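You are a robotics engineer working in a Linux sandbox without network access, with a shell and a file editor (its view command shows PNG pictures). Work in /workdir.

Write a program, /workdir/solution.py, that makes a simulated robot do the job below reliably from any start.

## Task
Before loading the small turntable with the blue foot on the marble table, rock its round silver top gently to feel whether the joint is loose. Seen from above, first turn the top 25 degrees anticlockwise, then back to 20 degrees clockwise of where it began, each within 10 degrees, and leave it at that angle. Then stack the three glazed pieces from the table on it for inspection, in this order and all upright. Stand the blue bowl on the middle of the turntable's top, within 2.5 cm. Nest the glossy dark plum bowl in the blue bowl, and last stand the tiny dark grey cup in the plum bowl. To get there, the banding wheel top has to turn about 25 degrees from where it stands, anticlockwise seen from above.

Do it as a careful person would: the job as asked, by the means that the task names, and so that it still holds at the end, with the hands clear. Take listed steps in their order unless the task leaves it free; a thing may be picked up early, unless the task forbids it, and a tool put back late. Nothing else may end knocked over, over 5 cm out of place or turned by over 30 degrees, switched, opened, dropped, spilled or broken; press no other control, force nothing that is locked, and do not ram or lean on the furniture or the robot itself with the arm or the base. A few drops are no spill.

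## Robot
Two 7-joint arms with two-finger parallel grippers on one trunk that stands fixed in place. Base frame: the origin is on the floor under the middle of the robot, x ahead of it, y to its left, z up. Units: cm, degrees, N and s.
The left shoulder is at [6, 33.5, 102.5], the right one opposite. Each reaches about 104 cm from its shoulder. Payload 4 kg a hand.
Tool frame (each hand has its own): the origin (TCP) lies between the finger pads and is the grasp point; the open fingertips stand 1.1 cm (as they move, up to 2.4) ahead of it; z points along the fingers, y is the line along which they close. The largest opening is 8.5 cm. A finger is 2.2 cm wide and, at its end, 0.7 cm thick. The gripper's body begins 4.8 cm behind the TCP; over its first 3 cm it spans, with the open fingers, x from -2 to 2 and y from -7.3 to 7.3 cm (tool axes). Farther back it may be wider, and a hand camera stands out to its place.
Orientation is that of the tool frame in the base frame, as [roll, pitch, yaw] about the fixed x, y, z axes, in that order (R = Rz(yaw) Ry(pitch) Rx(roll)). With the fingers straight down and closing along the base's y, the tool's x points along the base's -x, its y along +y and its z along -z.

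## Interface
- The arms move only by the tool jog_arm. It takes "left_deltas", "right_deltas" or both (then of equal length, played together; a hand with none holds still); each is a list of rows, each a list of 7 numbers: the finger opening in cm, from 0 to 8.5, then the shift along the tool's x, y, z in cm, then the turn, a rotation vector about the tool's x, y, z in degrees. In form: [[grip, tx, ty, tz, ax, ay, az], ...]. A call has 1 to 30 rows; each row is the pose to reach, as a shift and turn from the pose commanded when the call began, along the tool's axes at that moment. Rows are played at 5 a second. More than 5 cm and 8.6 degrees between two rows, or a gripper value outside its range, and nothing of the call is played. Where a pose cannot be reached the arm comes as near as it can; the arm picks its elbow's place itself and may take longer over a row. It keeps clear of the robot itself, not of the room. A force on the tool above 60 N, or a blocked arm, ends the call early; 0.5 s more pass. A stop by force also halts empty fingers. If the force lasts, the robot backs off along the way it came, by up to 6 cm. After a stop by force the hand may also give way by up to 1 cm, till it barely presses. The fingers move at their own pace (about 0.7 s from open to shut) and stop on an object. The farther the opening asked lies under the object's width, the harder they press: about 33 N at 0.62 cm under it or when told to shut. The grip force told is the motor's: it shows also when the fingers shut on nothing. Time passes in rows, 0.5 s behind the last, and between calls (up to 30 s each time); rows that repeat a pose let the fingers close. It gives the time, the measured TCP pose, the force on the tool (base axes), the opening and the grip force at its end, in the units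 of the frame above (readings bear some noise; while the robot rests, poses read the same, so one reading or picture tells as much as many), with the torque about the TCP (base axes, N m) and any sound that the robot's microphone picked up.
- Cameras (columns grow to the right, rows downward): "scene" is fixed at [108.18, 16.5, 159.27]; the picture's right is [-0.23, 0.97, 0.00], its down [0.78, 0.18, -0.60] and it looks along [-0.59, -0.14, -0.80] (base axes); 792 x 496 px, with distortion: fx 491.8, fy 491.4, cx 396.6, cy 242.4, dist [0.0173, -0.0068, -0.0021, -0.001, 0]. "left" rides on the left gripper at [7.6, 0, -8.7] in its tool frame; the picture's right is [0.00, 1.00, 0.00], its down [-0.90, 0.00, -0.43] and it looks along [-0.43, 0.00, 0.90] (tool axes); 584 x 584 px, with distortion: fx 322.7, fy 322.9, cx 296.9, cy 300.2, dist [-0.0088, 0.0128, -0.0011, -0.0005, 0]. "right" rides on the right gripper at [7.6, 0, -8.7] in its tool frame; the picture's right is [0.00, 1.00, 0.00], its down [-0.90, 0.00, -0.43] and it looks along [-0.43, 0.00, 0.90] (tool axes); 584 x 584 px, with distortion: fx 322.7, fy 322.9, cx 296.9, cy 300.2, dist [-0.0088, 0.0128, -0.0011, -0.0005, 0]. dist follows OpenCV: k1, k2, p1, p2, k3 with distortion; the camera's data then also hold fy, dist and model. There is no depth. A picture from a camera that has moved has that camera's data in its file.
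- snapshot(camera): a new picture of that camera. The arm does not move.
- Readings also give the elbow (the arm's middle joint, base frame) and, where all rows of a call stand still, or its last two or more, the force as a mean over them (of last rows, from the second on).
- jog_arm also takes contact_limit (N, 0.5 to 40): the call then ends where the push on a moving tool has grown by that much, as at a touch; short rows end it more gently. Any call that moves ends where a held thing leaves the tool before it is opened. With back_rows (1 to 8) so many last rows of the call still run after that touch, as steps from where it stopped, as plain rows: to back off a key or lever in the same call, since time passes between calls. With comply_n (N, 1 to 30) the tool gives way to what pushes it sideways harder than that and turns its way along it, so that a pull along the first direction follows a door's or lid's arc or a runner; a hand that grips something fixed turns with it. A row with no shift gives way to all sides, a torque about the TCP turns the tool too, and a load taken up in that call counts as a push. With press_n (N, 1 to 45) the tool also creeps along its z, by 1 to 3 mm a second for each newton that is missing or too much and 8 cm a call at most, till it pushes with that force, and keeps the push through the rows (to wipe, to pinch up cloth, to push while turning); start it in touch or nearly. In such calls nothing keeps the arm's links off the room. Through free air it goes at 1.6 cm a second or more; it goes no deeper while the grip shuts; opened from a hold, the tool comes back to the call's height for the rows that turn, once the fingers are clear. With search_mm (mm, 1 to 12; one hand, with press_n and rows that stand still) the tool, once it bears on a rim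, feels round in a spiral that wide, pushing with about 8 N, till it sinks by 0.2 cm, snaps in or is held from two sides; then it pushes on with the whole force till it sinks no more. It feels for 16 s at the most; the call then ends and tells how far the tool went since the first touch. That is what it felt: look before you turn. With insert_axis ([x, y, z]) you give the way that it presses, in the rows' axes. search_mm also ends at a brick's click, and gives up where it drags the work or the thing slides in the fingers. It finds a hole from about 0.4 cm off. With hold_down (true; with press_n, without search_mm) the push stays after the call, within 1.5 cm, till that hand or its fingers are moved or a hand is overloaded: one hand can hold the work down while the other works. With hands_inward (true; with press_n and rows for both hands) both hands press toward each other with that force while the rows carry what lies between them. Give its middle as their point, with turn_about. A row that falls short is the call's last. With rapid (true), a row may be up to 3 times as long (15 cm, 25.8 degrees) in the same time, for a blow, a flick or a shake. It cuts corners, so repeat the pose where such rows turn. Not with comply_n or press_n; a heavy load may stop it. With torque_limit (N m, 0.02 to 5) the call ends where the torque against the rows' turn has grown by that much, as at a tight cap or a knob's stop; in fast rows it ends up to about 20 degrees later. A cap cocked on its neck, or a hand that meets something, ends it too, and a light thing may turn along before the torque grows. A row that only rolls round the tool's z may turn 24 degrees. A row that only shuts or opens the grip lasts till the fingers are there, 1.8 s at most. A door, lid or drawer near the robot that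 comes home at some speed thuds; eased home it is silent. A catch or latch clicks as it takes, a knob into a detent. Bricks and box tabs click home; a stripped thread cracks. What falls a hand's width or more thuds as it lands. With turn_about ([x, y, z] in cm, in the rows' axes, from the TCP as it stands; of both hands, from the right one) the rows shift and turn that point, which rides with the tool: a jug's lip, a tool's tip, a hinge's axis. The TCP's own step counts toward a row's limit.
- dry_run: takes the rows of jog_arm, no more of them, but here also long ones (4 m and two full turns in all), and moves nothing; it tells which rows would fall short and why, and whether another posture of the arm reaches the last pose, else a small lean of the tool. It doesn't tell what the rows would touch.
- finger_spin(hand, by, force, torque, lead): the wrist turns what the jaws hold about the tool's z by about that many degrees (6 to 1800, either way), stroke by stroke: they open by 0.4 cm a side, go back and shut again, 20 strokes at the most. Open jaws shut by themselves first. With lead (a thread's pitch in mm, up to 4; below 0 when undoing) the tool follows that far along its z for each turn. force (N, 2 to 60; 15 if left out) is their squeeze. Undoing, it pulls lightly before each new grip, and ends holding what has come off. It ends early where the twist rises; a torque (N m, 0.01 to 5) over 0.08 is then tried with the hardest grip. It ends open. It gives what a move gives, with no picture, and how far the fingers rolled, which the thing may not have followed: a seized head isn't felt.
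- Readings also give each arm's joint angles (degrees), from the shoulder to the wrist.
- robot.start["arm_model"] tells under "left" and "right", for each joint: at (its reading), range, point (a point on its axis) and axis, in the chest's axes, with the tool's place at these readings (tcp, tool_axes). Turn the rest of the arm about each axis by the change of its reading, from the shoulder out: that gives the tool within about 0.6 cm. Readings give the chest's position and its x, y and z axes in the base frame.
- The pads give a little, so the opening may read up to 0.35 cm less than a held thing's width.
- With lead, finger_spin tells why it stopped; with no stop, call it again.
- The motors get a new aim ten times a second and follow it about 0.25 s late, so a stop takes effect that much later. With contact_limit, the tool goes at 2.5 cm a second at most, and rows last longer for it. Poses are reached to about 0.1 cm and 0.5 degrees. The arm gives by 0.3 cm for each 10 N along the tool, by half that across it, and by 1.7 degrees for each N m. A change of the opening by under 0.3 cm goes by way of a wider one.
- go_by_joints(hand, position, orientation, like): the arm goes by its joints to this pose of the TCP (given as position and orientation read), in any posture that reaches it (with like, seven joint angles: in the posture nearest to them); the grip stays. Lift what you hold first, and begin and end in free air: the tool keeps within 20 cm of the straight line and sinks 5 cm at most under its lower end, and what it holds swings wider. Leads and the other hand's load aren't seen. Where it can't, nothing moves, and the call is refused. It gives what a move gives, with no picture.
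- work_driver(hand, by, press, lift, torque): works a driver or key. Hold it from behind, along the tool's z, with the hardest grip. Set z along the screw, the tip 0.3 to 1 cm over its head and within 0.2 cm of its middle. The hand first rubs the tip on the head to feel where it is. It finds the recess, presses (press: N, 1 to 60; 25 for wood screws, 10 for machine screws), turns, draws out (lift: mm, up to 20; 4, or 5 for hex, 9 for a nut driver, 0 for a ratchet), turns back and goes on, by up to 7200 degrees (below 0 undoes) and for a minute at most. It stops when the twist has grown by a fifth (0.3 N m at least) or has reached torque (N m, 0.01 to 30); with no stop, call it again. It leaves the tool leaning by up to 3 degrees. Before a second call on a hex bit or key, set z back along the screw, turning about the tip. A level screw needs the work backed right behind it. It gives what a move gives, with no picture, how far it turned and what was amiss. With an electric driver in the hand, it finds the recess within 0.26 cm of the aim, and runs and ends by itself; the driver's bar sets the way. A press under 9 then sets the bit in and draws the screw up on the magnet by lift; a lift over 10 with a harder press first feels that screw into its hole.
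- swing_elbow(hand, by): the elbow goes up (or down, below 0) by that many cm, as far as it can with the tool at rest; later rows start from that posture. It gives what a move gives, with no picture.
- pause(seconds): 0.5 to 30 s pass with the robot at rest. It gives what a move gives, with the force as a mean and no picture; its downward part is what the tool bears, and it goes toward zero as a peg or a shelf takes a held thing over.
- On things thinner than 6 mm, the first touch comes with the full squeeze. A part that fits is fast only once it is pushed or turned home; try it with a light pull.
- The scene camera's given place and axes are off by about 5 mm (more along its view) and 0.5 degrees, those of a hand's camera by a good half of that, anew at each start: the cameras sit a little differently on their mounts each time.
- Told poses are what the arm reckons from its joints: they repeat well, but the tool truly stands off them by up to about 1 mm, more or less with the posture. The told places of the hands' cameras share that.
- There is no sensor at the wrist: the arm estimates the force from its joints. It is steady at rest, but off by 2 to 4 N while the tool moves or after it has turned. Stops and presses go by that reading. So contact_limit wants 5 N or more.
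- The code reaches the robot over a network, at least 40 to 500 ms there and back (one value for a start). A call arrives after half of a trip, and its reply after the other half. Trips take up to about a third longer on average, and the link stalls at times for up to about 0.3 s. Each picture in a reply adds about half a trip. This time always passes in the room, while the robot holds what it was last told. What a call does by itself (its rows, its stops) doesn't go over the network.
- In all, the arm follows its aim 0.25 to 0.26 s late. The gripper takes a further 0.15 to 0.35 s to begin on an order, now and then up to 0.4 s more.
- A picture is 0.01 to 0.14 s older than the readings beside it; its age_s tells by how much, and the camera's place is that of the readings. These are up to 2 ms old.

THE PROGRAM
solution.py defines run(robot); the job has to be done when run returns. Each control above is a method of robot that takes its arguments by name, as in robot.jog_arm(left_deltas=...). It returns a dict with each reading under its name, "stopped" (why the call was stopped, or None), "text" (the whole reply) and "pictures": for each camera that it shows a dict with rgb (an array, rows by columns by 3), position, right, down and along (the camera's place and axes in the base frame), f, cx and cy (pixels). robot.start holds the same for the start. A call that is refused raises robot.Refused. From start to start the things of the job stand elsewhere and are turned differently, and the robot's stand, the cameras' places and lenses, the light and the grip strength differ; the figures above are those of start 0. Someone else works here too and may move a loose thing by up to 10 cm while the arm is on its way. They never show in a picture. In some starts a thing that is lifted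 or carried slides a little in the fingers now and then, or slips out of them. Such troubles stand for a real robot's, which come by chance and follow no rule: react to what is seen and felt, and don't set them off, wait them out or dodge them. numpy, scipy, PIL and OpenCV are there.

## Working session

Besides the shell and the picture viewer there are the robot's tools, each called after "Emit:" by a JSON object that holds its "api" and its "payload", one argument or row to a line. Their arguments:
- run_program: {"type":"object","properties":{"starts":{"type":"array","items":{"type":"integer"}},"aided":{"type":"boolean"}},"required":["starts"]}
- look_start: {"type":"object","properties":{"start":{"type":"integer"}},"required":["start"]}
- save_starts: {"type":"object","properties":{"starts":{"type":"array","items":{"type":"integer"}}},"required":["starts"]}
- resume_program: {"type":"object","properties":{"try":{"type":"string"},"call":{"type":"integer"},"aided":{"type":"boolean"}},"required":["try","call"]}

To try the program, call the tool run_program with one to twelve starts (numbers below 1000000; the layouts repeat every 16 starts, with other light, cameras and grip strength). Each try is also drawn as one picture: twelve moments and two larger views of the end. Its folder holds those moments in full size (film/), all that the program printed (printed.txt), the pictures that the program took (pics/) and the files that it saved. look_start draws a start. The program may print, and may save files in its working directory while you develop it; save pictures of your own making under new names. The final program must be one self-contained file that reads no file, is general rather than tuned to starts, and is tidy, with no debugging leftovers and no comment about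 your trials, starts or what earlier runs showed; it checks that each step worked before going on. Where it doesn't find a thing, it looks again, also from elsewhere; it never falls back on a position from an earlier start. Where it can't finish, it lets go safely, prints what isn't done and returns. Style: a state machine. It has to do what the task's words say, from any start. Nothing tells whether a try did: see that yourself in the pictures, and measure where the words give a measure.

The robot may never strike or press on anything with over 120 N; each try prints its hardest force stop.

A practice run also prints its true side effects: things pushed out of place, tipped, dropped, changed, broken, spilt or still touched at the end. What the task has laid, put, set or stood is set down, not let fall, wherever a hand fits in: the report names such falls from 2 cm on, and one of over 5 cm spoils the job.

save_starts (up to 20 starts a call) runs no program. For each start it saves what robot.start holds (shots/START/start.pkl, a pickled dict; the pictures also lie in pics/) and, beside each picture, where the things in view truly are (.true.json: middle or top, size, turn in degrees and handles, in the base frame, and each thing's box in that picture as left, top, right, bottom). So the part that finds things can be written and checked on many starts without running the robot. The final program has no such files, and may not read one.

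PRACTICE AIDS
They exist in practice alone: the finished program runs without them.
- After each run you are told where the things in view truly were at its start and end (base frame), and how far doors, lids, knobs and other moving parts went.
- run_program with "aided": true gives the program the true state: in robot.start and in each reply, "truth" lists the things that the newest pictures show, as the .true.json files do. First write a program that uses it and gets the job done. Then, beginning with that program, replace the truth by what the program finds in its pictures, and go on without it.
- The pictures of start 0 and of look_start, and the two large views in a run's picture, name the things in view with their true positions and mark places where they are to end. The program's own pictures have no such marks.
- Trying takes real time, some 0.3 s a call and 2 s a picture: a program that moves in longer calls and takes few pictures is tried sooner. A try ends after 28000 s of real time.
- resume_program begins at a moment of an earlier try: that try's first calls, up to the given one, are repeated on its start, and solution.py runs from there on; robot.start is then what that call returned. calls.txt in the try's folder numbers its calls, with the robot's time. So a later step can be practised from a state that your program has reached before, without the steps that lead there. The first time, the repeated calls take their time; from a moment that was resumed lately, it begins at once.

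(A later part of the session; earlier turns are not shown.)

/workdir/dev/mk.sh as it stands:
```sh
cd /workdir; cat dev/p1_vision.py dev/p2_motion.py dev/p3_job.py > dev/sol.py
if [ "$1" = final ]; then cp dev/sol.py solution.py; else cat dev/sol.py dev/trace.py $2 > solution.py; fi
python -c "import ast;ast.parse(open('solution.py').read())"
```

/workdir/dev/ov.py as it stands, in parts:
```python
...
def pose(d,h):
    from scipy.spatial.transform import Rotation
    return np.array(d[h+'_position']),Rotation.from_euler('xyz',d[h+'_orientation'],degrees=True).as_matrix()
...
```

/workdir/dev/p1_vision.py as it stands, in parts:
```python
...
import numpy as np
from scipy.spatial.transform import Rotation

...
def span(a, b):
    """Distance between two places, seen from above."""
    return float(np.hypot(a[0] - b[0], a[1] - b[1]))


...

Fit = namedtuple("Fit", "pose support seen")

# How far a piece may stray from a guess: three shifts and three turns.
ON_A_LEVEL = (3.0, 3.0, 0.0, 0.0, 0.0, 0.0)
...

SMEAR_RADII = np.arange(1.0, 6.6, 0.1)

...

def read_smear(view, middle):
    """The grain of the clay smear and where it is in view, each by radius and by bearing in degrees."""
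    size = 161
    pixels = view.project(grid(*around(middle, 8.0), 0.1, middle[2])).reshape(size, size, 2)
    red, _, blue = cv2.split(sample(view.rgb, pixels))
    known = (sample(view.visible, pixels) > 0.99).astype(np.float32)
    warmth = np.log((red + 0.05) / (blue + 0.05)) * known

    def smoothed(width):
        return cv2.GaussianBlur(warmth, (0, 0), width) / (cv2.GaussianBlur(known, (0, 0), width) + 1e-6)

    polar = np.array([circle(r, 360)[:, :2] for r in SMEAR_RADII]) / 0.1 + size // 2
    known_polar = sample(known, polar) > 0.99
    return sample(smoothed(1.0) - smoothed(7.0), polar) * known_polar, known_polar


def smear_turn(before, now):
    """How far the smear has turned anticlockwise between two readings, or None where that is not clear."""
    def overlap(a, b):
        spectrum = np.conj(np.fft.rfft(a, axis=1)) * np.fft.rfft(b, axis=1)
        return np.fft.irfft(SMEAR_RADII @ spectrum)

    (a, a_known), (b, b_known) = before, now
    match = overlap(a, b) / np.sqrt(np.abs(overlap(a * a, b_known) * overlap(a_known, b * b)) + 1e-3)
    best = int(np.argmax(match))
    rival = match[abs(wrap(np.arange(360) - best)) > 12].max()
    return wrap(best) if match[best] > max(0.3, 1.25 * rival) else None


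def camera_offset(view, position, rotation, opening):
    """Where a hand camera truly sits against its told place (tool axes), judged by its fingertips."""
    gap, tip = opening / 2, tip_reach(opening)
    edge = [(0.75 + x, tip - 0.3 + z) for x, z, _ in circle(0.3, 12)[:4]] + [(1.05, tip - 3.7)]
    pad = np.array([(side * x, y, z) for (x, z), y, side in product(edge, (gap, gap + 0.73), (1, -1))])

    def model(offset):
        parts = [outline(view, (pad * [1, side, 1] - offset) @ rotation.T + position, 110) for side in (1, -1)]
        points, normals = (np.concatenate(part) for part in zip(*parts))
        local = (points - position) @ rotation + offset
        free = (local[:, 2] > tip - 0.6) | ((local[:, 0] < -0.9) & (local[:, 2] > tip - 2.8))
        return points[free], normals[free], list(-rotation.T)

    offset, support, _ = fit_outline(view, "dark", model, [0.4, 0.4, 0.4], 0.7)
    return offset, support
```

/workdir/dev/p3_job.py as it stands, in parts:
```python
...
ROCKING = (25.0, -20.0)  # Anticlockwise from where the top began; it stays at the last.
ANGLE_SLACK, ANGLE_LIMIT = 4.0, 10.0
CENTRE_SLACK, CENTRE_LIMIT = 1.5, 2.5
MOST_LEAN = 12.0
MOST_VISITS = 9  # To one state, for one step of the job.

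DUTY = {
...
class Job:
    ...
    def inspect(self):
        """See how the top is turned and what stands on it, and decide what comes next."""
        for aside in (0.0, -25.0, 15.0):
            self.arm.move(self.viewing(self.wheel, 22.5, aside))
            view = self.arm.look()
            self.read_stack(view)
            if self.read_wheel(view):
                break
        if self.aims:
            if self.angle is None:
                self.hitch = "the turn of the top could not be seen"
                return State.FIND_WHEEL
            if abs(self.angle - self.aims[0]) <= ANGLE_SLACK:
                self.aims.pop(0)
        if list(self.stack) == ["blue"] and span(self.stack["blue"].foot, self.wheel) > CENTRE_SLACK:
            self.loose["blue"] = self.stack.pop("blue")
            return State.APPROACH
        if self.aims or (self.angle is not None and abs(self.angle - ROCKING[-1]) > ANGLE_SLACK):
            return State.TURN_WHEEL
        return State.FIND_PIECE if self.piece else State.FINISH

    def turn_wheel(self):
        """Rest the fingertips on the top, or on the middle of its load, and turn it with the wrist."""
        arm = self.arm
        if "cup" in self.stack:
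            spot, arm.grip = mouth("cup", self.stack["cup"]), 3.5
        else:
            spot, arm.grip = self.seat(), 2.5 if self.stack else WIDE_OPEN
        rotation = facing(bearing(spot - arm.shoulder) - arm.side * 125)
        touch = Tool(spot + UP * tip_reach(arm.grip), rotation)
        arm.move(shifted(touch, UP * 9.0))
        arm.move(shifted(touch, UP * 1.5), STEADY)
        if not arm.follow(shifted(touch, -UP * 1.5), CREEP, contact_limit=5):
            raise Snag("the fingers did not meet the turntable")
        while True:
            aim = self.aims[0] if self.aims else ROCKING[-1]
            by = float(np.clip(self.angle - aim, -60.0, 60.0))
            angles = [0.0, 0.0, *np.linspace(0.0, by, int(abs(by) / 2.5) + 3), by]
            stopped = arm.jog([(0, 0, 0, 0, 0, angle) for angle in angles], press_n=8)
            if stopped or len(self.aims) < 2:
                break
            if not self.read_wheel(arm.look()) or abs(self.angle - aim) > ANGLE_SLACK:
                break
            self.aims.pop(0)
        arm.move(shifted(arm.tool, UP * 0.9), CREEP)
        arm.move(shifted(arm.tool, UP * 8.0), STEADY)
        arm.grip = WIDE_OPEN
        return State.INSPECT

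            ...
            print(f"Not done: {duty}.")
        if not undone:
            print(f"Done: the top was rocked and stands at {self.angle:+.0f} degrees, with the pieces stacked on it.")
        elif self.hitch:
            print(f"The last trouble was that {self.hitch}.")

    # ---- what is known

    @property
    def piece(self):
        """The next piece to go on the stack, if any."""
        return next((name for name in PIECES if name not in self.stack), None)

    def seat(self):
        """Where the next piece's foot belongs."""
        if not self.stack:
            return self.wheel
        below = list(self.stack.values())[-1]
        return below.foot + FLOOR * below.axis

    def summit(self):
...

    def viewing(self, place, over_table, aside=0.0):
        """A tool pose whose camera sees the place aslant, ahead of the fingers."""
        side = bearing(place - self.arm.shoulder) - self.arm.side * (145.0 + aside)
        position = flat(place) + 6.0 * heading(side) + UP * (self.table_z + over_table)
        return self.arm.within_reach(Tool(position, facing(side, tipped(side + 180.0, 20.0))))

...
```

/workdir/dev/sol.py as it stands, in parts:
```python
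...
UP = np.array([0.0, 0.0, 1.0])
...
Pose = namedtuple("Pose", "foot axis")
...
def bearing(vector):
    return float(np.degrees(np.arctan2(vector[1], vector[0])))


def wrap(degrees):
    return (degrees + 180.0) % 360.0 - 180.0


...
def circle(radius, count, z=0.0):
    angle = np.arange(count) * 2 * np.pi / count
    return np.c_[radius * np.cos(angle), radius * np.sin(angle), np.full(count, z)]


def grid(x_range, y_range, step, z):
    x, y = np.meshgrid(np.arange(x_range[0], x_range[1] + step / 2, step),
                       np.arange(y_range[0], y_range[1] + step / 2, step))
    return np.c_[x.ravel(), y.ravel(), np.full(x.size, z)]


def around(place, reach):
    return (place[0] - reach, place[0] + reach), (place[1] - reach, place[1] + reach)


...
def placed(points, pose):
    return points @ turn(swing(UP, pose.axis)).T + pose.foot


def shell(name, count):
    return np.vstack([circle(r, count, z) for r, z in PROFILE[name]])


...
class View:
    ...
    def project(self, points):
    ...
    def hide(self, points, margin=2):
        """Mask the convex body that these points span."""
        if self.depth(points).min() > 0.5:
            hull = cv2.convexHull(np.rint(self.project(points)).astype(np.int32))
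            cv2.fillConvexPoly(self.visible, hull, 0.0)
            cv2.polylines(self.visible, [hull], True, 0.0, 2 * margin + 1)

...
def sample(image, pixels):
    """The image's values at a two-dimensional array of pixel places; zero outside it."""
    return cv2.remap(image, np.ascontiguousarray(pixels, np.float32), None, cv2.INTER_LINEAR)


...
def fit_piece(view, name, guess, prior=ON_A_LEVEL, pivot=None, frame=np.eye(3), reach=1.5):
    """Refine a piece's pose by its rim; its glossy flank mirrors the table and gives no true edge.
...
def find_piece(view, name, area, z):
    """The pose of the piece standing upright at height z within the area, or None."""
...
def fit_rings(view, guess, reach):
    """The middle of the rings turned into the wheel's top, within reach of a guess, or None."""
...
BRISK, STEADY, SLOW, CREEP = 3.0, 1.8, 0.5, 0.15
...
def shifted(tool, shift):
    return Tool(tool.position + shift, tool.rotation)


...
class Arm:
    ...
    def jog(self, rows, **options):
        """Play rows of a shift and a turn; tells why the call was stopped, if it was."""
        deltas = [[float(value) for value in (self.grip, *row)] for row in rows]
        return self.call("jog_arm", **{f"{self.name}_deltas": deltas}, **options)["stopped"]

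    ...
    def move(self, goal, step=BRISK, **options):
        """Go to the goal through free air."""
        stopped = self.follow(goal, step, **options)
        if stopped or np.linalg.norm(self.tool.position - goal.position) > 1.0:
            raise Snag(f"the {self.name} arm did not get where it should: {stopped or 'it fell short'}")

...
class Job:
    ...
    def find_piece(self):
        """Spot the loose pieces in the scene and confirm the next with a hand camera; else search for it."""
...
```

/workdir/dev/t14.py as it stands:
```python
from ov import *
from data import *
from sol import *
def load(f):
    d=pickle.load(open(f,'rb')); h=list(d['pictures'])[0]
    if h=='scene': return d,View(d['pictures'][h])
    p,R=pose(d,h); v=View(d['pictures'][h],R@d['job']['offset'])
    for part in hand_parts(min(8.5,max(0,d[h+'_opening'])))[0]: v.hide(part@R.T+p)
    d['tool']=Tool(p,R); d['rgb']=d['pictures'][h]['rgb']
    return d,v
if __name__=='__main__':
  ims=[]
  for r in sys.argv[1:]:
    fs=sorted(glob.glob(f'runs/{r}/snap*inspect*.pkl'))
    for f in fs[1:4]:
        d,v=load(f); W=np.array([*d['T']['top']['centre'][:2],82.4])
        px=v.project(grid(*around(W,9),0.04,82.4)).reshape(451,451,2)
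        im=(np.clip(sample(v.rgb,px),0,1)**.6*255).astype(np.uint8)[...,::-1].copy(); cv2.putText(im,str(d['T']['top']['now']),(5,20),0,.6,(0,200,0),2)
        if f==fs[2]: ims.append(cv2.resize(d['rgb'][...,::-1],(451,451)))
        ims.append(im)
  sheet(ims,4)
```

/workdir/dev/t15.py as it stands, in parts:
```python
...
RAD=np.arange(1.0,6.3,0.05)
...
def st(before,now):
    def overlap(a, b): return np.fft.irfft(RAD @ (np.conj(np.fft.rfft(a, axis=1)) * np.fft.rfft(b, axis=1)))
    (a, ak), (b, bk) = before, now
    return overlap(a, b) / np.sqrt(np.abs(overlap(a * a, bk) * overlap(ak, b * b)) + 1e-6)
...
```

View /workdir/v/m.png

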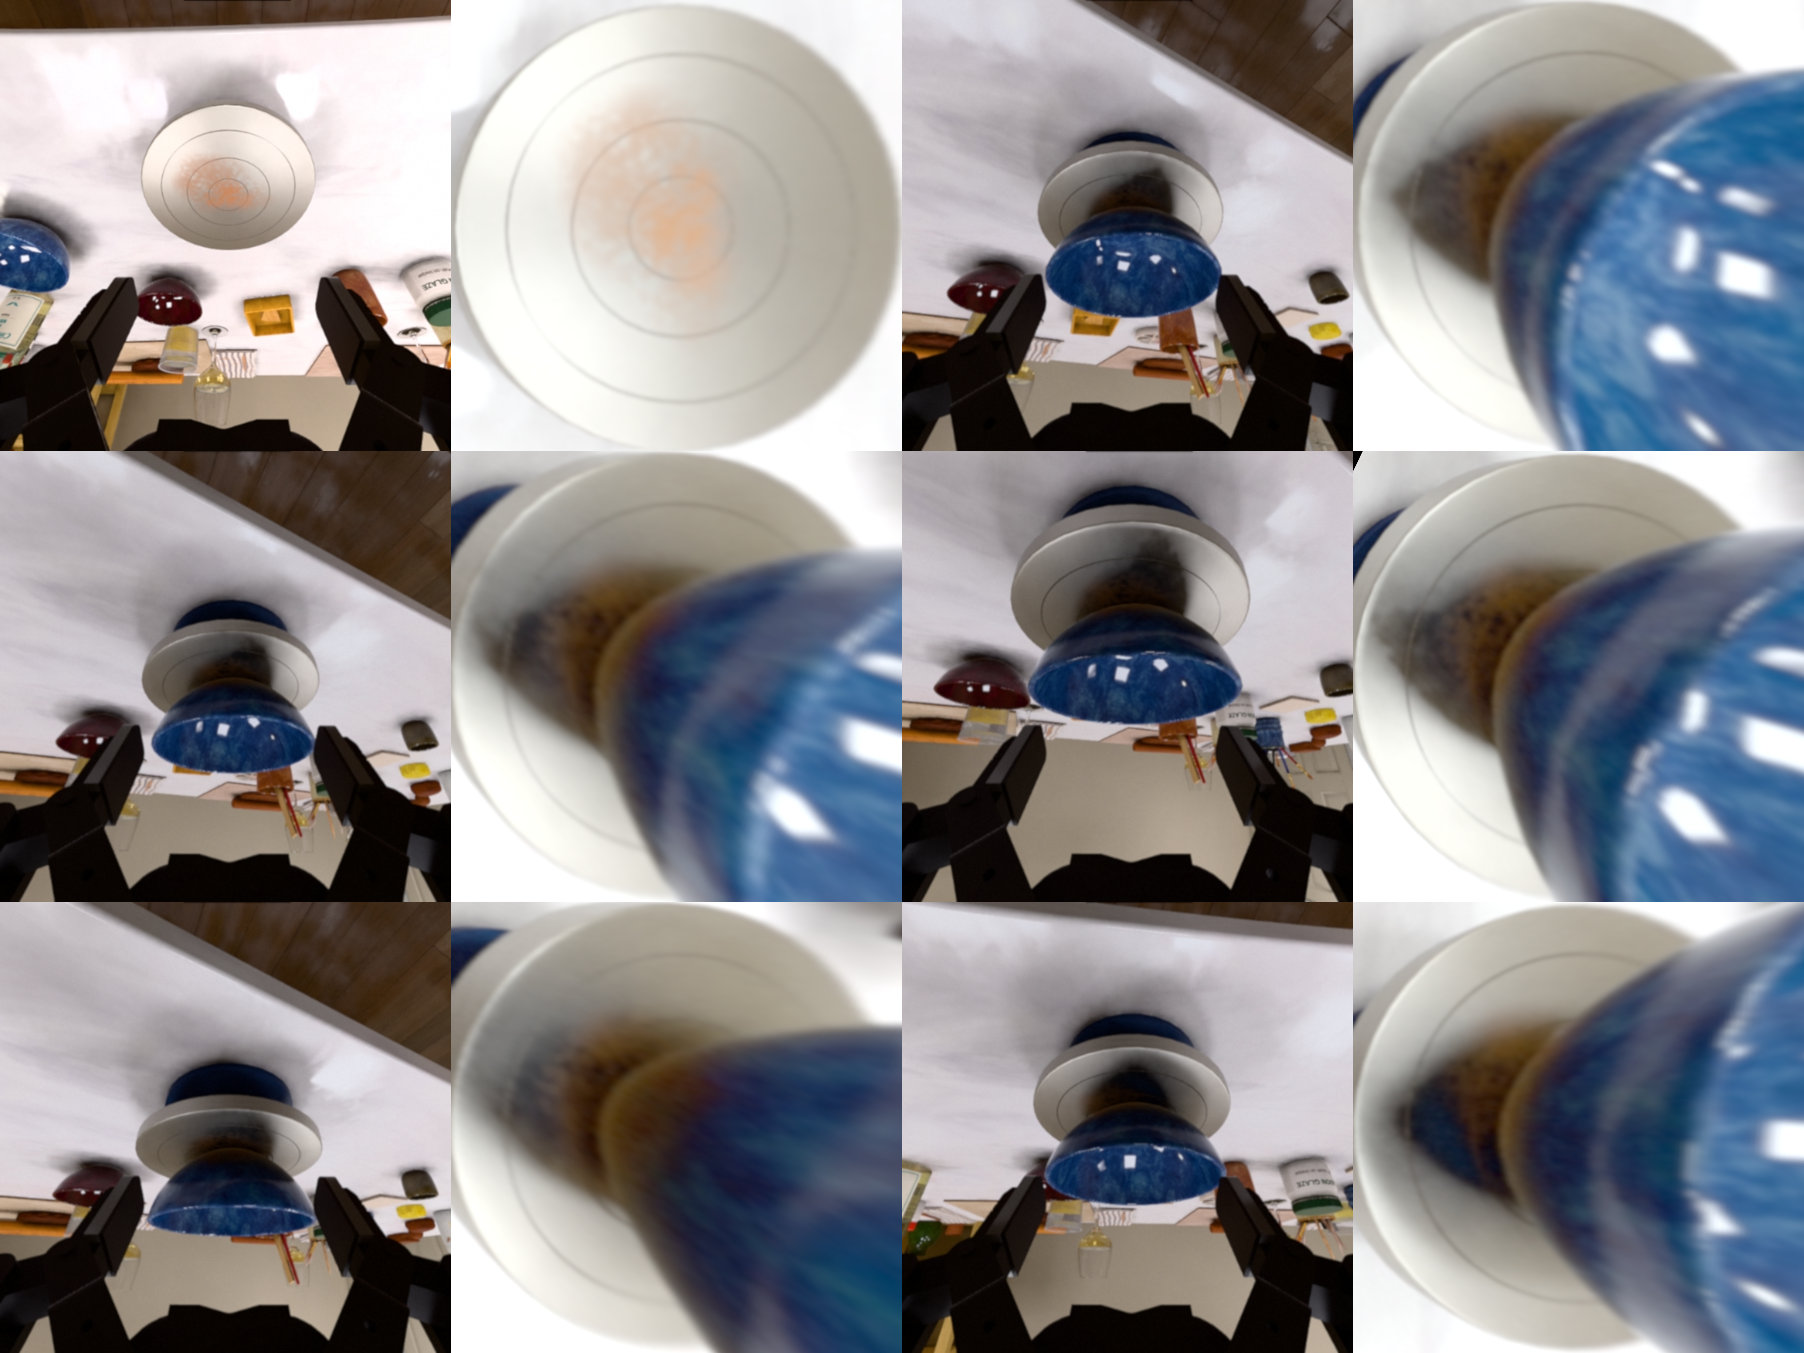

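```bash
cd /workdir; cat > dev/t17.py <<'E'
from t15 import *
from scipy.ndimage import gaussian_filter1d as G
def rs2(view,middle,s1,s2,mode,eps=.05):
    size=321
    px=view.project(grid(*around(middle,8.0),0.05,middle[2])).reshape(size,size,2)
    r,g,b=cv2.split(sample(view.rgb,px)); known=(sample(view.visible,px)>.99).astype(np.float32)
    w=np.log((r+eps)/(b+eps)) if mode==0 else (r-b if mode==1 else r-g)
    polar=np.array([circle(x,360)[:,:2] for x in RAD])/0.05+size//2
    k=sample(cv2.erode(known,np.ones((5,5))),polar)>.99
    p=sample(cv2.GaussianBlur(w,(0,0),s1/0.05),polar)*k
    for i in range(2):
      p=(p-G(p,s2,axis=1,mode='wrap')/(G(k*1.,s2,axis=1,mode='wrap')+1e-6))*k
    return p,k
if __name__=='__main__':
  d,v0=load('runs/007_start2/snap007_left_inspect-blue.pkl'); W0=fit_rings(v0,d['job']['wheel'],1); print(W0)
  V=[]
  for f in sorted(glob.glob('runs/008_start2/snap*_right_[12]*.pkl')):
    d,v=load(f); W=d['job']['wheel']
    p=fit_piece(v,'blue',Pose(W,UP)); v.hide(placed(shell('blue',36),p.pose),3)
    W1=fit_rings(v,W,1); print(p.pose.foot,p.support,W1,W); V.append((v,W1 if W1 is not None else W))
  for mode in (0,1,2):
    for s1,s2 in [(.05,3),(.07,4),(.1,6),(.1,10)]:
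        ref=rs2(v0,W0,s1,s2,mode); o=f'{mode} {s1} {s2}'
        for v,W in V:
            m=st(ref,rs2(v,W,s1,s2,mode)); b=m.argmax(); rv=m[abs(wrap(np.arange(360)-b))>8].max(); o+=f' | {wrap(b):.0f} {m[b]:.2f}/{rv:.2f} ({m[-22:-17].max():.2f})'
        print(o)
E
python dev/t17.py
```

```text
[50.005  1.105 82.4  ]
[49.84341419  1.14104953 82.39999994] 0.9838709677419355 [50.055  0.96  82.4  ] [50.   1.  82.4]
[49.53926419  1.09432218 82.39999999] 1.0 [49.89  0.96 82.4 ] [50.   1.  82.4]
[49.62977715  1.14485458 82.39999966] 0.9855072463768116 [49.91   1.035 82.4  ] [50.   1.  82.4]
[48.76196792  0.90835828 82.39999995] 0.9464285714285714 [49.84  0.91 82.4 ] [50.   1.  82.4]
[49.55563821  1.19676141 82.39999999] 0.9824561403508771 [49.91  1.01 82.4 ] [50.   1.  82.4]
0 0.05 3 | -22 0.54/0.18 (0.54) | -22 0.42/0.20 (0.42) | -22 0.62/0.27 (0.62) | -22 0.37/0.28 (0.37) | -21 0.44/0.22 (0.44)
0 0.07 4 | -22 0.56/0.23 (0.56) | -22 0.44/0.20 (0.44) | -22 0.63/0.26 (0.63) | -22 0.37/0.21 (0.37) | -21 0.45/0.24 (0.45)
0 0.1 6 | -22 0.58/0.25 (0.58) | -23 0.49/0.28 (0.49) | -22 0.65/0.37 (0.65) | -85 0.31/0.30 (0.30) | -22 0.45/0.24 (0.45)
0 0.1 10 | -22 0.54/0.31 (0.54) | -23 0.52/0.31 (0.51) | -22 0.65/0.38 (0.65) | -86 0.55/0.39 (0.31) | -22 0.37/0.26 (0.37)
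1 0.05 3 | -22 0.67/0.27 (0.67) | -22 0.59/0.29 (0.59) | -22 0.73/0.32 (0.73) | -22 0.50/0.38 (0.50) | -21 0.65/0.25 (0.65)
1 0.07 4 | -22 0.69/0.24 (0.69) | -22 0.61/0.24 (0.61) | -22 0.75/0.28 (0.75) | -22 0.50/0.31 (0.50) | -21 0.69/0.22 (0.69)
1 0.1 6 | -22 0.74/0.34 (0.74) | -22 0.67/0.29 (0.67) | -22 0.77/0.38 (0.77) | -22 0.46/0.20 (0.46) | -21 0.73/0.34 (0.73)
1 0.1 10 | -22 0.76/0.40 (0.76) | -22 0.73/0.40 (0.73) | -22 0.77/0.38 (0.77) | -21 0.50/0.45 (0.50) | -21 0.71/0.38 (0.71)
2 0.05 3 | -22 0.51/0.20 (0.51) | -22 0.42/0.19 (0.42) | -22 0.62/0.26 (0.62) | -23 0.35/0.14 (0.35) | -21 0.45/0.17 (0.45)
2 0.07 4 | -22 0.55/0.16 (0.55) | -22 0.47/0.22 (0.47) | -22 0.67/0.18 (0.67) | -22 0.38/0.16 (0.38) | -21 0.54/0.19 (0.54)
2 0.1 6 | -22 0.63/0.26 (0.63) | -22 0.56/0.22 (0.56) | -22 0.72/0.29 (0.72) | -22 0.41/0.17 (0.41) | -21 0.67/0.24 (0.67)
2 0.1 10 | -22 0.68/0.42 (0.68) | -22 0.65/0.36 (0.65) | -22 0.72/0.33 (0.72) | -22 0.48/0.35 (0.48) | -21 0.72/0.40 (0.72)
```

```bash
cd /workdir; cat runs/008_start2/log.txt | cut -c1-220; cat > dev/t18.py <<'E'
from t17 import *
for r in ['007_start0','007_start2','007_start11']:
    fs=sorted(glob.glob(f'runs/{r}/snap*inspect*.pkl')+glob.glob(f'runs/{r}/snap*turnwheel*.pkl'))[:8]; V=[]
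    for f in fs:
        d,v=load(f); W=d['job']['wheel']
        p=find_piece(v,'blue',around(W,3),82.4)
        if p: v.hide(placed(shell('blue',36),p),3)
        V.append((v,fit_rings(v,W,1),d['T']['top']['now']-90,p is not None))
        c=v.place-W; print(f, V[-1][1:], f'cam b {bearing(c)%360:.0f} D {np.hypot(*c[:2]):.1f} H {c[2]:.1f}')
    for mode in (1,2):
      for s1,s2 in [(.07,4),(.1,6)]:
        ref=rs2(*V[0][:2],s1,s2,mode); o=f'{mode} {s1} {s2}'
        for v,W,t,on in V[1:]:
            m=st(ref,rs2(v,W,s1,s2,mode)); b=m.argmax(); rv=m[abs(wrap(np.arange(360)-b))>8].max(); o+=f' | {t:.0f}{"*"*on}: {wrap(b):.0f} {m[b]:.2f}/{rv:.2f} ({m[int(round(t))%360]:.2f})'
        print(o)
E
python dev/t18.py
```

```text
  1 snap r t=77.4 top=69.8 blue=([49.9,1.3,85.6],-77.0,0) plum=([77.2,-11.1,78.8],137.0,0) cup=([53.9,40.4,78.3],-14.0,0) wheel=([50.0,1.0,78.1],90.0,0) 
  2 jog_ r t=81.0 P=[42.34,-2.5,93.85] o=8.52 F=[0.6,-0.7,-1.5] J6,7=[35.2,116.1] 
  3 snap r t=81.0 
  4 jog_ r t=82.5 P=[39.98,-3.77,92.61] o=8.52 F=[-1.0,-2.5,-1.4] J6,7=[26.8,98.4] 
  5 snap r t=82.5 
  6 jog_ r t=84.5 P=[45.02,-1.3,92.98] o=8.52 F=[-1.7,0.5,-1.2] J6,7=[26.9,58.2] 
  7 snap r t=84.5 
  8 jog_ r t=86.5 P=[39.3,-3.93,89.74] o=8.52 F=[-1.7,-2.2,-2.7] J6,7=[26.2,59.4] 
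  9 snap r t=86.5 
  10 jog_ r t=88.8 P=[41.21,0.19,92.53] o=8.52 F=[0.2,0.1,-1.4] J6,7=[45.9,67.6] 
  11 snap r t=88.8 
runs/007_start0/snap007_right_inspect-blue.pkl (array([59.845,  0.9  , 82.4  ]), 0.0, False) cam b 177 D 16.4 H 21.7
runs/007_start0/snap012_right_turnwheel-blue.pkl (array([59.86 ,  1.035, 82.4  ]), 25.0, False) cam b 181 D 7.9 H 9.8
runs/007_start0/snap017_right_inspect-blue.pkl (array([59.855,  0.91 , 82.4  ]), -20.700000000000003, False) cam b 177 D 16.4 H 21.5
runs/007_start0/snap039_right_inspect-blue.pkl (array([59.835,  0.92 , 82.4  ]), -23.099999999999994, True) cam b 177 D 16.4 H 21.5
runs/007_start0/snap047_right_inspect-plum.pkl (array([59.8 ,  0.91, 82.4 ]), 1.9000000000000057, True) cam b 177 D 16.5 H 21.7
runs/007_start0/snap055_right_inspect-plum.pkl (array([59.84,  0.9 , 82.4 ]), 27.099999999999994, True) cam b 177 D 16.4 H 21.6
runs/007_start0/snap063_right_inspect-plum.pkl (array([59.81 ,  0.865, 82.4  ]), 49.599999999999994, True) cam b 177 D 16.4 H 21.6
runs/007_start0/snap071_right_inspect-plum.pkl (array([59.845,  0.86 , 82.4  ]), 74.1, True) cam b 177 D 16.4 H 21.5
1 0.07 4 | 25: 26 0.71/0.22 (0.70) | -21: -21 0.87/0.21 (0.87) | -23*: -24 0.72/0.29 (0.70) | 2*: 2 0.30/0.22 (0.30) | 27*: -48 0.20/0.17 (-0.08) | 50*: 39 0.14/0.12 (0.04) | 74*: -18 0.20/0.17 (-0.03)
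1 0.1 6 | 25: 25 0.75/0.16 (0.75) | -21: -21 0.92/0.17 (0.92) | -23*: -24 0.72/0.29 (0.70) | 2*: 127 0.24/0.21 (0.21) | 27*: -48 0.33/0.31 (-0.16) | 50*: -47 0.21/0.18 (0.04) | 74*: -18 0.33/0.25 (-0.01)
2 0.07 4 | 25: 26 0.67/0.21 (0.66) | -21: -21 0.79/0.18 (0.79) | -23*: -24 0.59/0.24 (0.59) | 2*: 2 0.30/0.22 (0.30) | 27*: -169 0.15/0.14 (-0.06) | 50*: 165 0.19/0.18 (0.07) | 74*: -153 0.31/0.29 (0.10)
2 0.1 6 | 25: 25 0.74/0.14 (0.74) | -21: -21 0.88/0.16 (0.88) | -23*: -24 0.65/0.25 (0.62) | 2*: 53 0.27/0.23 (0.21) | 27*: -152 0.27/0.21 (-0.15) | 50*: -25 0.21/0.18 (0.10) | 74*: -50 0.28/0.24 (0.16)
runs/007_start2/snap007_left_inspect-blue.pkl (array([50.005,  1.105, 82.4  ]), 0.0, False) cam b 179 D 16.0 H 21.3
runs/007_start2/snap012_left_turnwheel-blue.pkl (array([50.24 ,  1.265, 82.4  ]), 24.400000000000006, False) cam b 223 D 7.6 H 9.3
runs/007_start2/snap017_left_inspect-blue.pkl (array([50.015,  1.115, 82.4  ]), -20.200000000000003, False) cam b 178 D 15.9 H 21.2
runs/007_start2/snap041_right_inspect-blue.pkl (array([49.905,  0.925, 82.4  ]), -20.200000000000003, True) cam b 183 D 16.3 H 21.7
runs/007_start2/snap049_right_inspect-plum.pkl (array([49.875,  0.895, 82.4  ]), 6.0, True) cam b 184 D 16.3 H 21.6
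runs/007_start2/snap057_right_inspect-plum.pkl (array([49.865,  0.96 , 82.4  ]), 29.900000000000006, True) cam b 183 D 16.3 H 21.6
runs/007_start2/snap065_right_inspect-plum.pkl (array([49.88 ,  0.905, 82.4  ]), 53.599999999999994, True) cam b 183 D 16.2 H 21.8
runs/007_start2/snap067_right_inspect-plum.pkl (array([49.895,  1.015, 82.4  ]), 53.599999999999994, True) cam b 158 D 16.4 H 21.5
1 0.07 4 | 24: 30 0.24/0.19 (-0.23) | -20: -21 0.89/0.19 (0.83) | -20*: -22 0.67/0.36 (0.21) | 6*: 5 0.45/0.27 (0.39) | 30*: 72 0.25/0.24 (-0.04) | 54*: -22 0.30/0.21 (-0.08) | 54*: -168 0.30/0.30 (0.13)
1 0.1 6 | 24: 18 0.21/0.19 (-0.11) | -20: -21 0.93/0.17 (0.90) | -20*: -22 0.75/0.29 (0.42) | 6*: 5 0.37/0.29 (0.34) | 30*: -24 0.32/0.27 (0.09) | 54*: -22 0.48/0.43 (-0.05) | 54*: -167 0.34/0.26 (0.10)
2 0.07 4 | 24: 30 0.26/0.17 (-0.22) | -20: -21 0.84/0.17 (0.78) | -20*: -22 0.55/0.28 (0.11) | 6*: 5 0.43/0.23 (0.35) | 30*: -171 0.24/0.24 (0.21) | 54*: -151 0.32/0.28 (0.12) | 54*: 152 0.32/0.29 (0.11)
2 0.1 6 | 24: -7 0.17/0.17 (-0.10) | -20: -21 0.90/0.14 (0.87) | -20*: -22 0.64/0.32 (0.31) | 6*: 5 0.38/0.34 (0.36) | 30*: -116 0.34/0.33 (0.23) | 54*: 56 0.38/0.35 (0.27) | 54*: 152 0.39/0.33 (0.16)
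runs/007_start11/snap007_left_inspect-blue.pkl (array([54.96 ,  0.955, 82.4  ]), 0.0, False) cam b 182 D 16.0 H 21.4
runs/007_start11/snap012_left_turnwheel-blue.pkl (array([54.905,  0.88 , 82.4  ]), 24.5, False) cam b 228 D 7.6 H 9.6
runs/007_start11/snap016_left_inspect-blue.pkl (array([54.92 ,  0.985, 82.4  ]), 24.400000000000006, False) cam b 182 D 16.0 H 21.5
runs/007_start11/snap024_left_inspect-blue.pkl (array([54.94,  0.96, 82.4 ]), -19.200000000000003, False) cam b 182 D 16.0 H 21.4
runs/007_start11/snap048_right_inspect-blue.pkl (array([54.895,  0.985, 82.4  ]), -18.700000000000003, True) cam b 180 D 16.3 H 21.5
runs/007_start11/snap050_right_inspect-plum.pkl (array([54.935,  1.12 , 82.4  ]), -18.700000000000003, True) cam b 155 D 16.1 H 21.6
runs/007_start11/snap052_right_inspect-plum.pkl (array([55.005,  0.875, 82.4  ]), -18.700000000000003, True) cam b 195 D 16.2 H 21.5
runs/007_start11/snap060_right_inspect-plum.pkl (array([54.97 ,  0.915, 82.4  ]), -10.099999999999994, True) cam b 180 D 16.1 H 21.4
1 0.07 4 | 24: 25 0.85/0.18 (0.82) | 24: 25 0.79/0.16 (0.70) | -19: -20 0.88/0.16 (0.79) | -19*: -20 0.45/0.20 (0.37) | -19*: -18 0.29/0.23 (0.28) | -19*: -20 0.65/0.27 (0.41) | -10*: -11 0.64/0.25 (0.49)
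1 0.1 6 | 24: 25 0.87/0.16 (0.86) | 24: 25 0.84/0.17 (0.80) | -19: -20 0.92/0.16 (0.87) | -19*: -20 0.51/0.24 (0.44) | -19*: -19 0.28/0.26 (0.28) | -19*: -20 0.70/0.30 (0.53) | -10*: -11 0.65/0.35 (0.52)
2 0.07 4 | 24: 25 0.81/0.17 (0.79) | 24: 25 0.74/0.16 (0.67) | -19: -20 0.83/0.16 (0.74) | -19*: -20 0.32/0.22 (0.25) | -19*: -176 0.24/0.21 (0.15) | -19*: -20 0.51/0.24 (0.34) | -10*: -11 0.39/0.23 (0.27)
2 0.1 6 | 24: 25 0.85/0.15 (0.84) | 24: 25 0.82/0.15 (0.79) | -19: -20 0.89/0.16 (0.84) | -19*: -20 0.35/0.24 (0.28) | -19*: -176 0.25/0.19 (0.17) | -19*: -20 0.59/0.29 (0.46) | -10*: -11 0.41/0.27 (0.33)
```

```bash
cd /workdir; python - <<'E'
import re
s=open('dev/p1_vision.py').read()
a=s.index('def read_smear'); b=s.index('def camera_offset')
s=s[:a]+'''def read_smear(view, middle):
    """The grain of the clay smear and where it is in view, each by radius and by bearing in degrees."""
    pixels = view.project(middle + np.array([circle(r, 360) for r in SMEAR_RADII]))
    known = (sample(view.visible, pixels) > 0.99).astype(float)
    grain = sample(cv2.GaussianBlur(view.rgb[..., 0] - view.rgb[..., 2], (0, 0), 1.0), pixels) * known
    for _ in range(2):
        grain -= known * gaussian_filter1d(grain, 6, mode="wrap") / gaussian_filter1d(known + 1e-6, 6, mode="wrap")
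    return Smear(grain, known)


def smear_lobe(smear):
    """The bearing in which the smear reaches out from under a bowl."""
    return int(np.argmax(gaussian_filter1d(np.square(smear.grain[SMEAR_RADII > 3.5]).sum(axis=0), 20, mode="wrap")))


def smear_turn(before, now):
    """How far the smear has turned anticlockwise between two readings, or None where that is not clear."""
    def overlap(a, b):
        spectrum = np.conj(np.fft.rfft(a, axis=1)) * np.fft.rfft(b, axis=1)
        return np.fft.irfft(SMEAR_RADII @ spectrum)

    (a, a_known), (b, b_known) = before, now
    match = overlap(a, b) / np.sqrt(np.abs(overlap(a * a, b_known) * overlap(a_known, b * b)) + 1e-9)
    best = int(np.argmax(match))
    rival = match[abs(wrap(np.arange(360) - best)) > 8].max()
    return wrap(best) if match[best] > max(0.4, 1.5 * rival) else None


'''+s[b:]
s=s.replace('from scipy.spatial.transform','from scipy.ndimage import gaussian_filter1d\nfrom scipy.spatial.transform')
s=s.replace('Fit = namedtuple("Fit", "pose support seen")\n','Fit = namedtuple("Fit", "pose support seen")\nSmear = namedtuple("Smear", "grain known")\n')
s=s.replace('np.arange(1.0, 6.6, 0.1)','np.arange(1.0, 6.2, 0.1)')
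open('dev/p1_vision.py','w').write(s)

s=open('dev/p3_job.py').read()
a=s.index('        while True:\n            aim'); b=s.index('        arm.move(shifted(arm.tool, UP * 0.9), CREEP)')
s=s[:a]+'''        by = float(np.clip(self.angle - self.aim, -60.0, 60.0))
        angles = [0.0, 0.0, *np.linspace(0.0, by, int(abs(by) / 2.5) + 3), by]
        arm.jog([(0, 0, 0, 0, 0, angle) for angle in angles], press_n=8)
'''+s[b:]
s=s.replace('''        for aside in (0.0, -25.0, 15.0):
            self.arm.move(self.viewing(self.wheel, 22.5, aside))
''','''        for over_table, aside in ((22.5, 0.0), (19.0, 0.0), (22.5, 25.0)):
            self.arm.move(self.viewing(self.wheel, over_table, self.roll_to_smear() - aside))
''')
s=s.replace('''            if abs(self.angle - self.aims[0]) <= ANGLE_SLACK:''','''            if abs(self.angle - self.aim) <= ANGLE_SLACK:''')
s=s.replace('abs(self.angle - ROCKING[-1]) > ANGLE_SLACK)','abs(self.angle - self.aim) > ANGLE_DRIFT)')
s=s.replace('ANGLE_SLACK, ANGLE_LIMIT = 4.0, 10.0','ANGLE_SLACK, ANGLE_DRIFT, ANGLE_LIMIT = 4.0, 6.0, 10.0')
s=s.replace('''    def seat(self):''','''    @property
    def aim(self):
        return self.aims[0] if self.aims else ROCKING[-1]

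    def seat(self):''')
s=s.replace('''    def viewing(self, place, over_table, aside=0.0):''','''    def roll_to_smear(self):
        """The wrist's roll that brings the camera nearest to the side on which the smear shows."""
        if self.first_smear is None or self.aims:
            return EASY_ROLL
        roll = self.arm.side * (bearing(self.wheel - self.arm.shoulder) - smear_lobe(self.first_smear) - self.aim)
        return float(np.clip(roll % 360.0, 90.0, 160.0))

    def viewing(self, place, over_table, roll=EASY_ROLL):''')
s=s.replace('self.arm.side * (145.0 + aside)','self.arm.side * roll')
s=s.replace('MOST_LEAN = 12.0\n','MOST_LEAN = 12.0\nEASY_ROLL = 145.0\n')
open('dev/p3_job.py','w').write(s)
E
bash dev/mk.sh dev; cat > dev/t18.py <<'E'
from t14 import *
def st(before,now):
    def overlap(a, b): return np.fft.irfft(SMEAR_RADII @ (np.conj(np.fft.rfft(a, axis=1)) * np.fft.rfft(b, axis=1)))
    (a, ak), (b, bk) = before, now
    return overlap(a, b) / np.sqrt(np.abs(overlap(a * a, bk) * overlap(ak, b * b)) + 1e-9)
for r in sys.argv[1:]:
    fs=sorted(glob.glob(f'runs/{r}/snap*inspect*.pkl'))[:8]; V=[]
    for f in fs:
        d,v=load(f); W=d['job']['wheel']
        p=fit_piece(v,'blue',Pose(W,UP),reach=2); on=span(d['T']['blue']['centre'],W)<3 if 'blue' in d['T'] else False
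        if on: v.hide(placed(shell('blue',36),p.pose),3)
        V.append((v,fit_rings(v,W,1),d['T']['top']['now']-90,on))
    ref=read_smear(*V[0][:2]); o=f'{r} lobe {smear_lobe(ref)}'
    for v,W,t,on in V[1:]:
        if W is None: o+=' | norings'; continue
        m=st(ref,read_smear(v,W)); b=m.argmax(); rv=m[abs(wrap(np.arange(360)-b))>8].max(); o+=f' | {t:.0f}{"*"*int(on)}: {wrap(b):.0f} {m[b]:.2f}/{rv:.2f}'
    print(o)
E
python dev/t18.py 007_start0 007_start2 007_start11
```

```text
007_start0 lobe 235 | -21: -21 0.91/0.16 | -23*: -24 0.76/0.25 | 2*: 2 0.36/0.27 | 27*: -47 0.33/0.33 | 50*: -47 0.23/0.23 | 74*: 128 0.28/0.26 | 97*: -44 0.44/0.26
007_start2 lobe 236 | -20: -21 0.92/0.16 | -20*: -22 0.75/0.25 | 6*: 5 0.41/0.27 | 30*: -25 0.24/0.22 | 54*: -22 0.40/0.36 | 54*: -28 0.34/0.29 | 54*: -81 0.27/0.25
007_start11 lobe 236 | 24: 25 0.83/0.16 | -19: -20 0.91/0.16 | -19*: -20 0.53/0.28 | -19*: -19 0.35/0.22 | -19*: -20 0.66/0.27 | -10*: -11 0.63/0.30 | 14*: 14 0.33/0.16
```

```bash
cd /workdir; sed -i 's/max(0.4, 1.5 \* rival)/max(0.5, 1.5 * rival)/' dev/p1_vision.py; bash dev/mk.sh dev
```

```text
(no output)
```

Emit:
{"api": "run_program", "payload": {
  "starts": [0,2,11],
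  "aided": true
}}

```text
start 0: the program ran to its end; ended at 185 s after 93 calls; force stops 0; side effects: none; picture: runs/009_start0/film.png
truly, at the start (base frame, cm): banding wheel top middle [60.0, 1.0, 81.7], turned to 90.0 degrees (shut 0.0, open 360.0); glazed bowl middle [56.8, -25.0, 79.1], turned -97.0 degrees; banding wheel plate top [60.0, 1.0, 82.4], turned 180.0 degrees; glazed bowl middle [81.7, -9.6, 78.8], turned -121.0 degrees; glazed bowl top [56.8, -25.0, 76.6], turned -97.0 degrees; glazed cup middle [51.1, 31.0, 78.3], turned 139.0 degrees; plum bowl top [81.7, -9.6, 76.6], turned -121.0 degrees; calliper wing nut middle [50.5, -42.0, 77.4], turned to 0.0 degrees (shut 0.0, open 180.0); banding wheel middle [60.0, 1.0, 78.1], turned 90.0 degrees; calliper leg middle [57.9, -39.7, 76.6], turned to 0.0 degrees (shut 0.0, open 60.0); wooden callipers middle [59.3, -43.8, 76.9], turned 180.0 degrees
truly, at the end (base frame, cm): banding wheel top middle [60.0, 1.0, 81.7], turned to 68.4 degrees (shut 0.0, open 360.0); glazed bowl middle [59.7, 0.8, 85.6], turned -52.0 degrees; banding wheel plate top [60.0, 1.0, 82.4], turned 158.0 degrees; glazed bowl middle [59.6, 0.8, 85.9], turned -82.0 degrees; glazed bowl top [59.7, 0.8, 83.0], turned -52.0 degrees; glazed cup middle [59.6, 0.7, 86.0], turned 115.0 degrees; plum bowl top [59.6, 0.8, 83.6], turned -82.0 degrees; calliper wing nut middle [50.5, -42.0, 77.4], turned to 0.0 degrees (shut 0.0, open 180.0); calliper leg middle [57.9, -39.7, 76.6], turned to 0.0 degrees (shut 0.0, open 60.0); wooden callipers middle [59.3, -43.8, 76.9], turned 180.0 degrees; rubber stamp middle [56.0, -60.0, 79.5], turned -90.0 degrees
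truly, parts that move: banding wheel top turns from 0 (shut) to 360 (open) degrees: 90 at the start, 68.3 to 116.1 on the way, 68.4 at the end; calliper wing nut turns from 0 (shut) to 180 (open) degrees: 0 at the start, 0 to 0 on the way, 0 at the end; calliper leg turns from 0 (shut) to 60 (open) degrees: 0 at the start, 0 to 0 on the way, 0 at the end
Done: the top was rocked and stands at -23 degrees, with the pieces stacked on it.

start 2: the program ran to its end; ended at 218 s after 103 calls; force stops 0; side effects: none; picture: runs/009_start2/film.png
truly, at the start (base frame, cm): banding wheel top middle [50.0, 1.0, 81.7], turned to 90.0 degrees (shut 0.0, open 360.0); glazed bowl middle [62.0, -30.2, 79.1], turned -91.0 degrees; banding wheel plate top [50.0, 1.0, 82.4], turned 180.0 degrees; glazed bowl middle [77.2, -11.1, 78.8], turned 137.0 degrees; glazed bowl top [62.0, -30.2, 76.6], turned -91.0 degrees; glazed cup middle [53.9, 40.4, 78.3], turned -14.0 degrees; plum bowl top [77.2, -11.1, 76.6], turned 137.0 degrees; stirring stick middle [72.9, 22.0, 85.3], turned -177.0 degrees; glaze brush middle [72.1, 23.0, 85.4], turned -174.0 degrees; glaze jar lid middle [73.0, 37.0, 84.4], turned -90.0 degrees; calliper leg middle [47.9, -39.7, 76.6], turned to 0.0 degrees (shut 0.0, open 60.0); calliper wing nut middle [40.5, -42.0, 77.4], turned to 0.0 degrees (shut 0.0, open 180.0); banding wheel middle [50.0, 1.0, 78.1], turned 90.0 degrees; brush beaker middle [75.0, 23.0, 80.8], turned -180.0 degrees; glaze jar middle [73.0, 37.0, 80.4], turned -90.0 degrees; wooden callipers middle [49.3, -43.8, 76.9], turned -180.0 degrees
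truly, at the end (base frame, cm): banding wheel top middle [50.0, 1.0, 81.7], turned to 69.2 degrees (shut 0.0, open 360.0); glazed bowl middle [49.8, 0.8, 85.6], turned 31.0 degrees; banding wheel plate top [50.0, 1.0, 82.4], turned 159.0 degrees; glazed bowl middle [49.7, 0.7, 85.9], turned 180.0 degrees; glazed bowl top [49.8, 0.8, 83.0], turned 31.0 degrees; glazed cup middle [49.8, 0.8, 86.0], turned -54.0 degrees; plum bowl top [49.7, 0.7, 83.6], turned 180.0 degrees; calliper wing nut middle [40.5, -42.0, 77.4], turned to 0.0 degrees (shut 0.0, open 180.0); calliper leg middle [47.9, -39.7, 76.6], turned to 0.0 degrees (shut 0.0, open 60.0); wooden callipers middle [49.3, -43.8, 76.9], turned -180.0 degrees; wine glass middle [67.0, -51.0, 85.7], turned -180.0 degrees; rubber stamp middle [46.0, -60.0, 79.5], turned -90.0 degrees; lid middle [80.0, -41.0, 104.7], turned -100.0 degrees; glaze jar lid middle [73.0, 37.0, 84.4], turned -90.0 degrees; stirring stick middle [72.9, 22.0, 85.3], turned -177.0 degrees; glaze brush middle [72.1, 23.0, 85.4], turned -174.0 degrees
truly, parts that move: banding wheel top turns from 0 (shut) to 360 (open) degrees: 90 at the start, 69.1 to 115 on the way, 69.2 at the end; calliper leg turns from 0 (shut) to 60 (open) degrees: 0 at the start, 0 to 0 on the way, 0 at the end; calliper wing nut turns from 0 (shut) to 180 (open) degrees: 0 at the start, 0 to 0 on the way, 0 at the end
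Done: the top was rocked and stands at -23 degrees, with the pieces stacked on it.

start 11: the program ran to its end; ended at 257 s after 127 calls; force stops 0; side effects: none; picture: runs/009_start11/film.png
truly, at the start (base frame, cm): banding wheel top middle [55.0, 1.0, 81.7], turned to 90.0 degrees (shut 0.0, open 360.0); glazed bowl middle [51.7, -27.9, 79.1], turned -172.0 degrees; banding wheel plate top [55.0, 1.0, 82.4], turned 180.0 degrees; glazed bowl middle [79.5, -16.0, 78.8], turned 156.0 degrees; glazed bowl top [51.7, -27.9, 76.6], turned -172.0 degrees; glazed cup middle [67.0, 4.2, 78.3], turned -83.0 degrees; plum bowl top [79.5, -16.0, 76.6], turned 156.0 degrees; calliper wing nut middle [45.5, -42.0, 77.4], turned to 0.0 degrees (shut 0.0, open 180.0); calliper leg middle [52.9, -39.7, 76.6], turned to 0.0 degrees (shut 0.0, open 60.0); wooden callipers middle [54.3, -43.8, 76.9], turned 180.0 degrees; banding wheel middle [55.0, 1.0, 78.1], turned 90.0 degrees; wine glass middle [72.0, -51.0, 85.7], turned 180.0 degrees; lid middle [85.0, -41.0, 104.7], turned -100.0 degrees; rubber stamp middle [51.0, -60.0, 79.5], turned -90.0 degrees; stirring stick middle [77.9, 22.0, 85.3], turned -177.0 degrees; glaze brush middle [77.1, 23.0, 85.4], turned -174.0 degrees
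truly, at the end (base frame, cm): banding wheel top middle [55.0, 1.0, 81.7], turned to 71.9 degrees (shut 0.0, open 360.0); glazed bowl middle [54.0, 0.0, 85.6], turned -78.0 degrees; glazed bowl middle [53.7, -0.3, 86.2], turned -132.0 degrees; glazed bowl top [54.0, 0.0, 83.0], turned -78.0 degrees; glazed cup middle [53.9, -0.3, 86.3], turned 103.0 degrees; plum bowl top [53.6, -0.4, 84.0], turned -132.0 degrees; calliper wing nut middle [45.5, -42.0, 77.4], turned to 0.0 degrees (shut 0.0, open 180.0); calliper leg middle [52.9, -39.7, 76.6], turned to 0.0 degrees (shut 0.0, open 60.0); wooden callipers middle [54.3, -43.8, 76.9], turned 180.0 degrees; rubber stamp middle [51.0, -60.0, 79.5], turned -90.0 degrees; wine glass middle [72.0, -51.0, 85.7], turned 180.0 degrees
truly, parts that move: banding wheel top turns from 0 (shut) to 360 (open) degrees: 90 at the start, 68.7 to 115.1 on the way, 71.9 at the end; calliper wing nut turns from 0 (shut) to 180 (open) degrees: 0 at the start, 0 to 0 on the way, 0 at the end; calliper leg turns from 0 (shut) to 60 (open) degrees: 0 at the start, 0 to 0 on the way, 0 at the end
Not done: confirm that the top has kept its angle.
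The last trouble was that the next piece was not found standing on the table.
```

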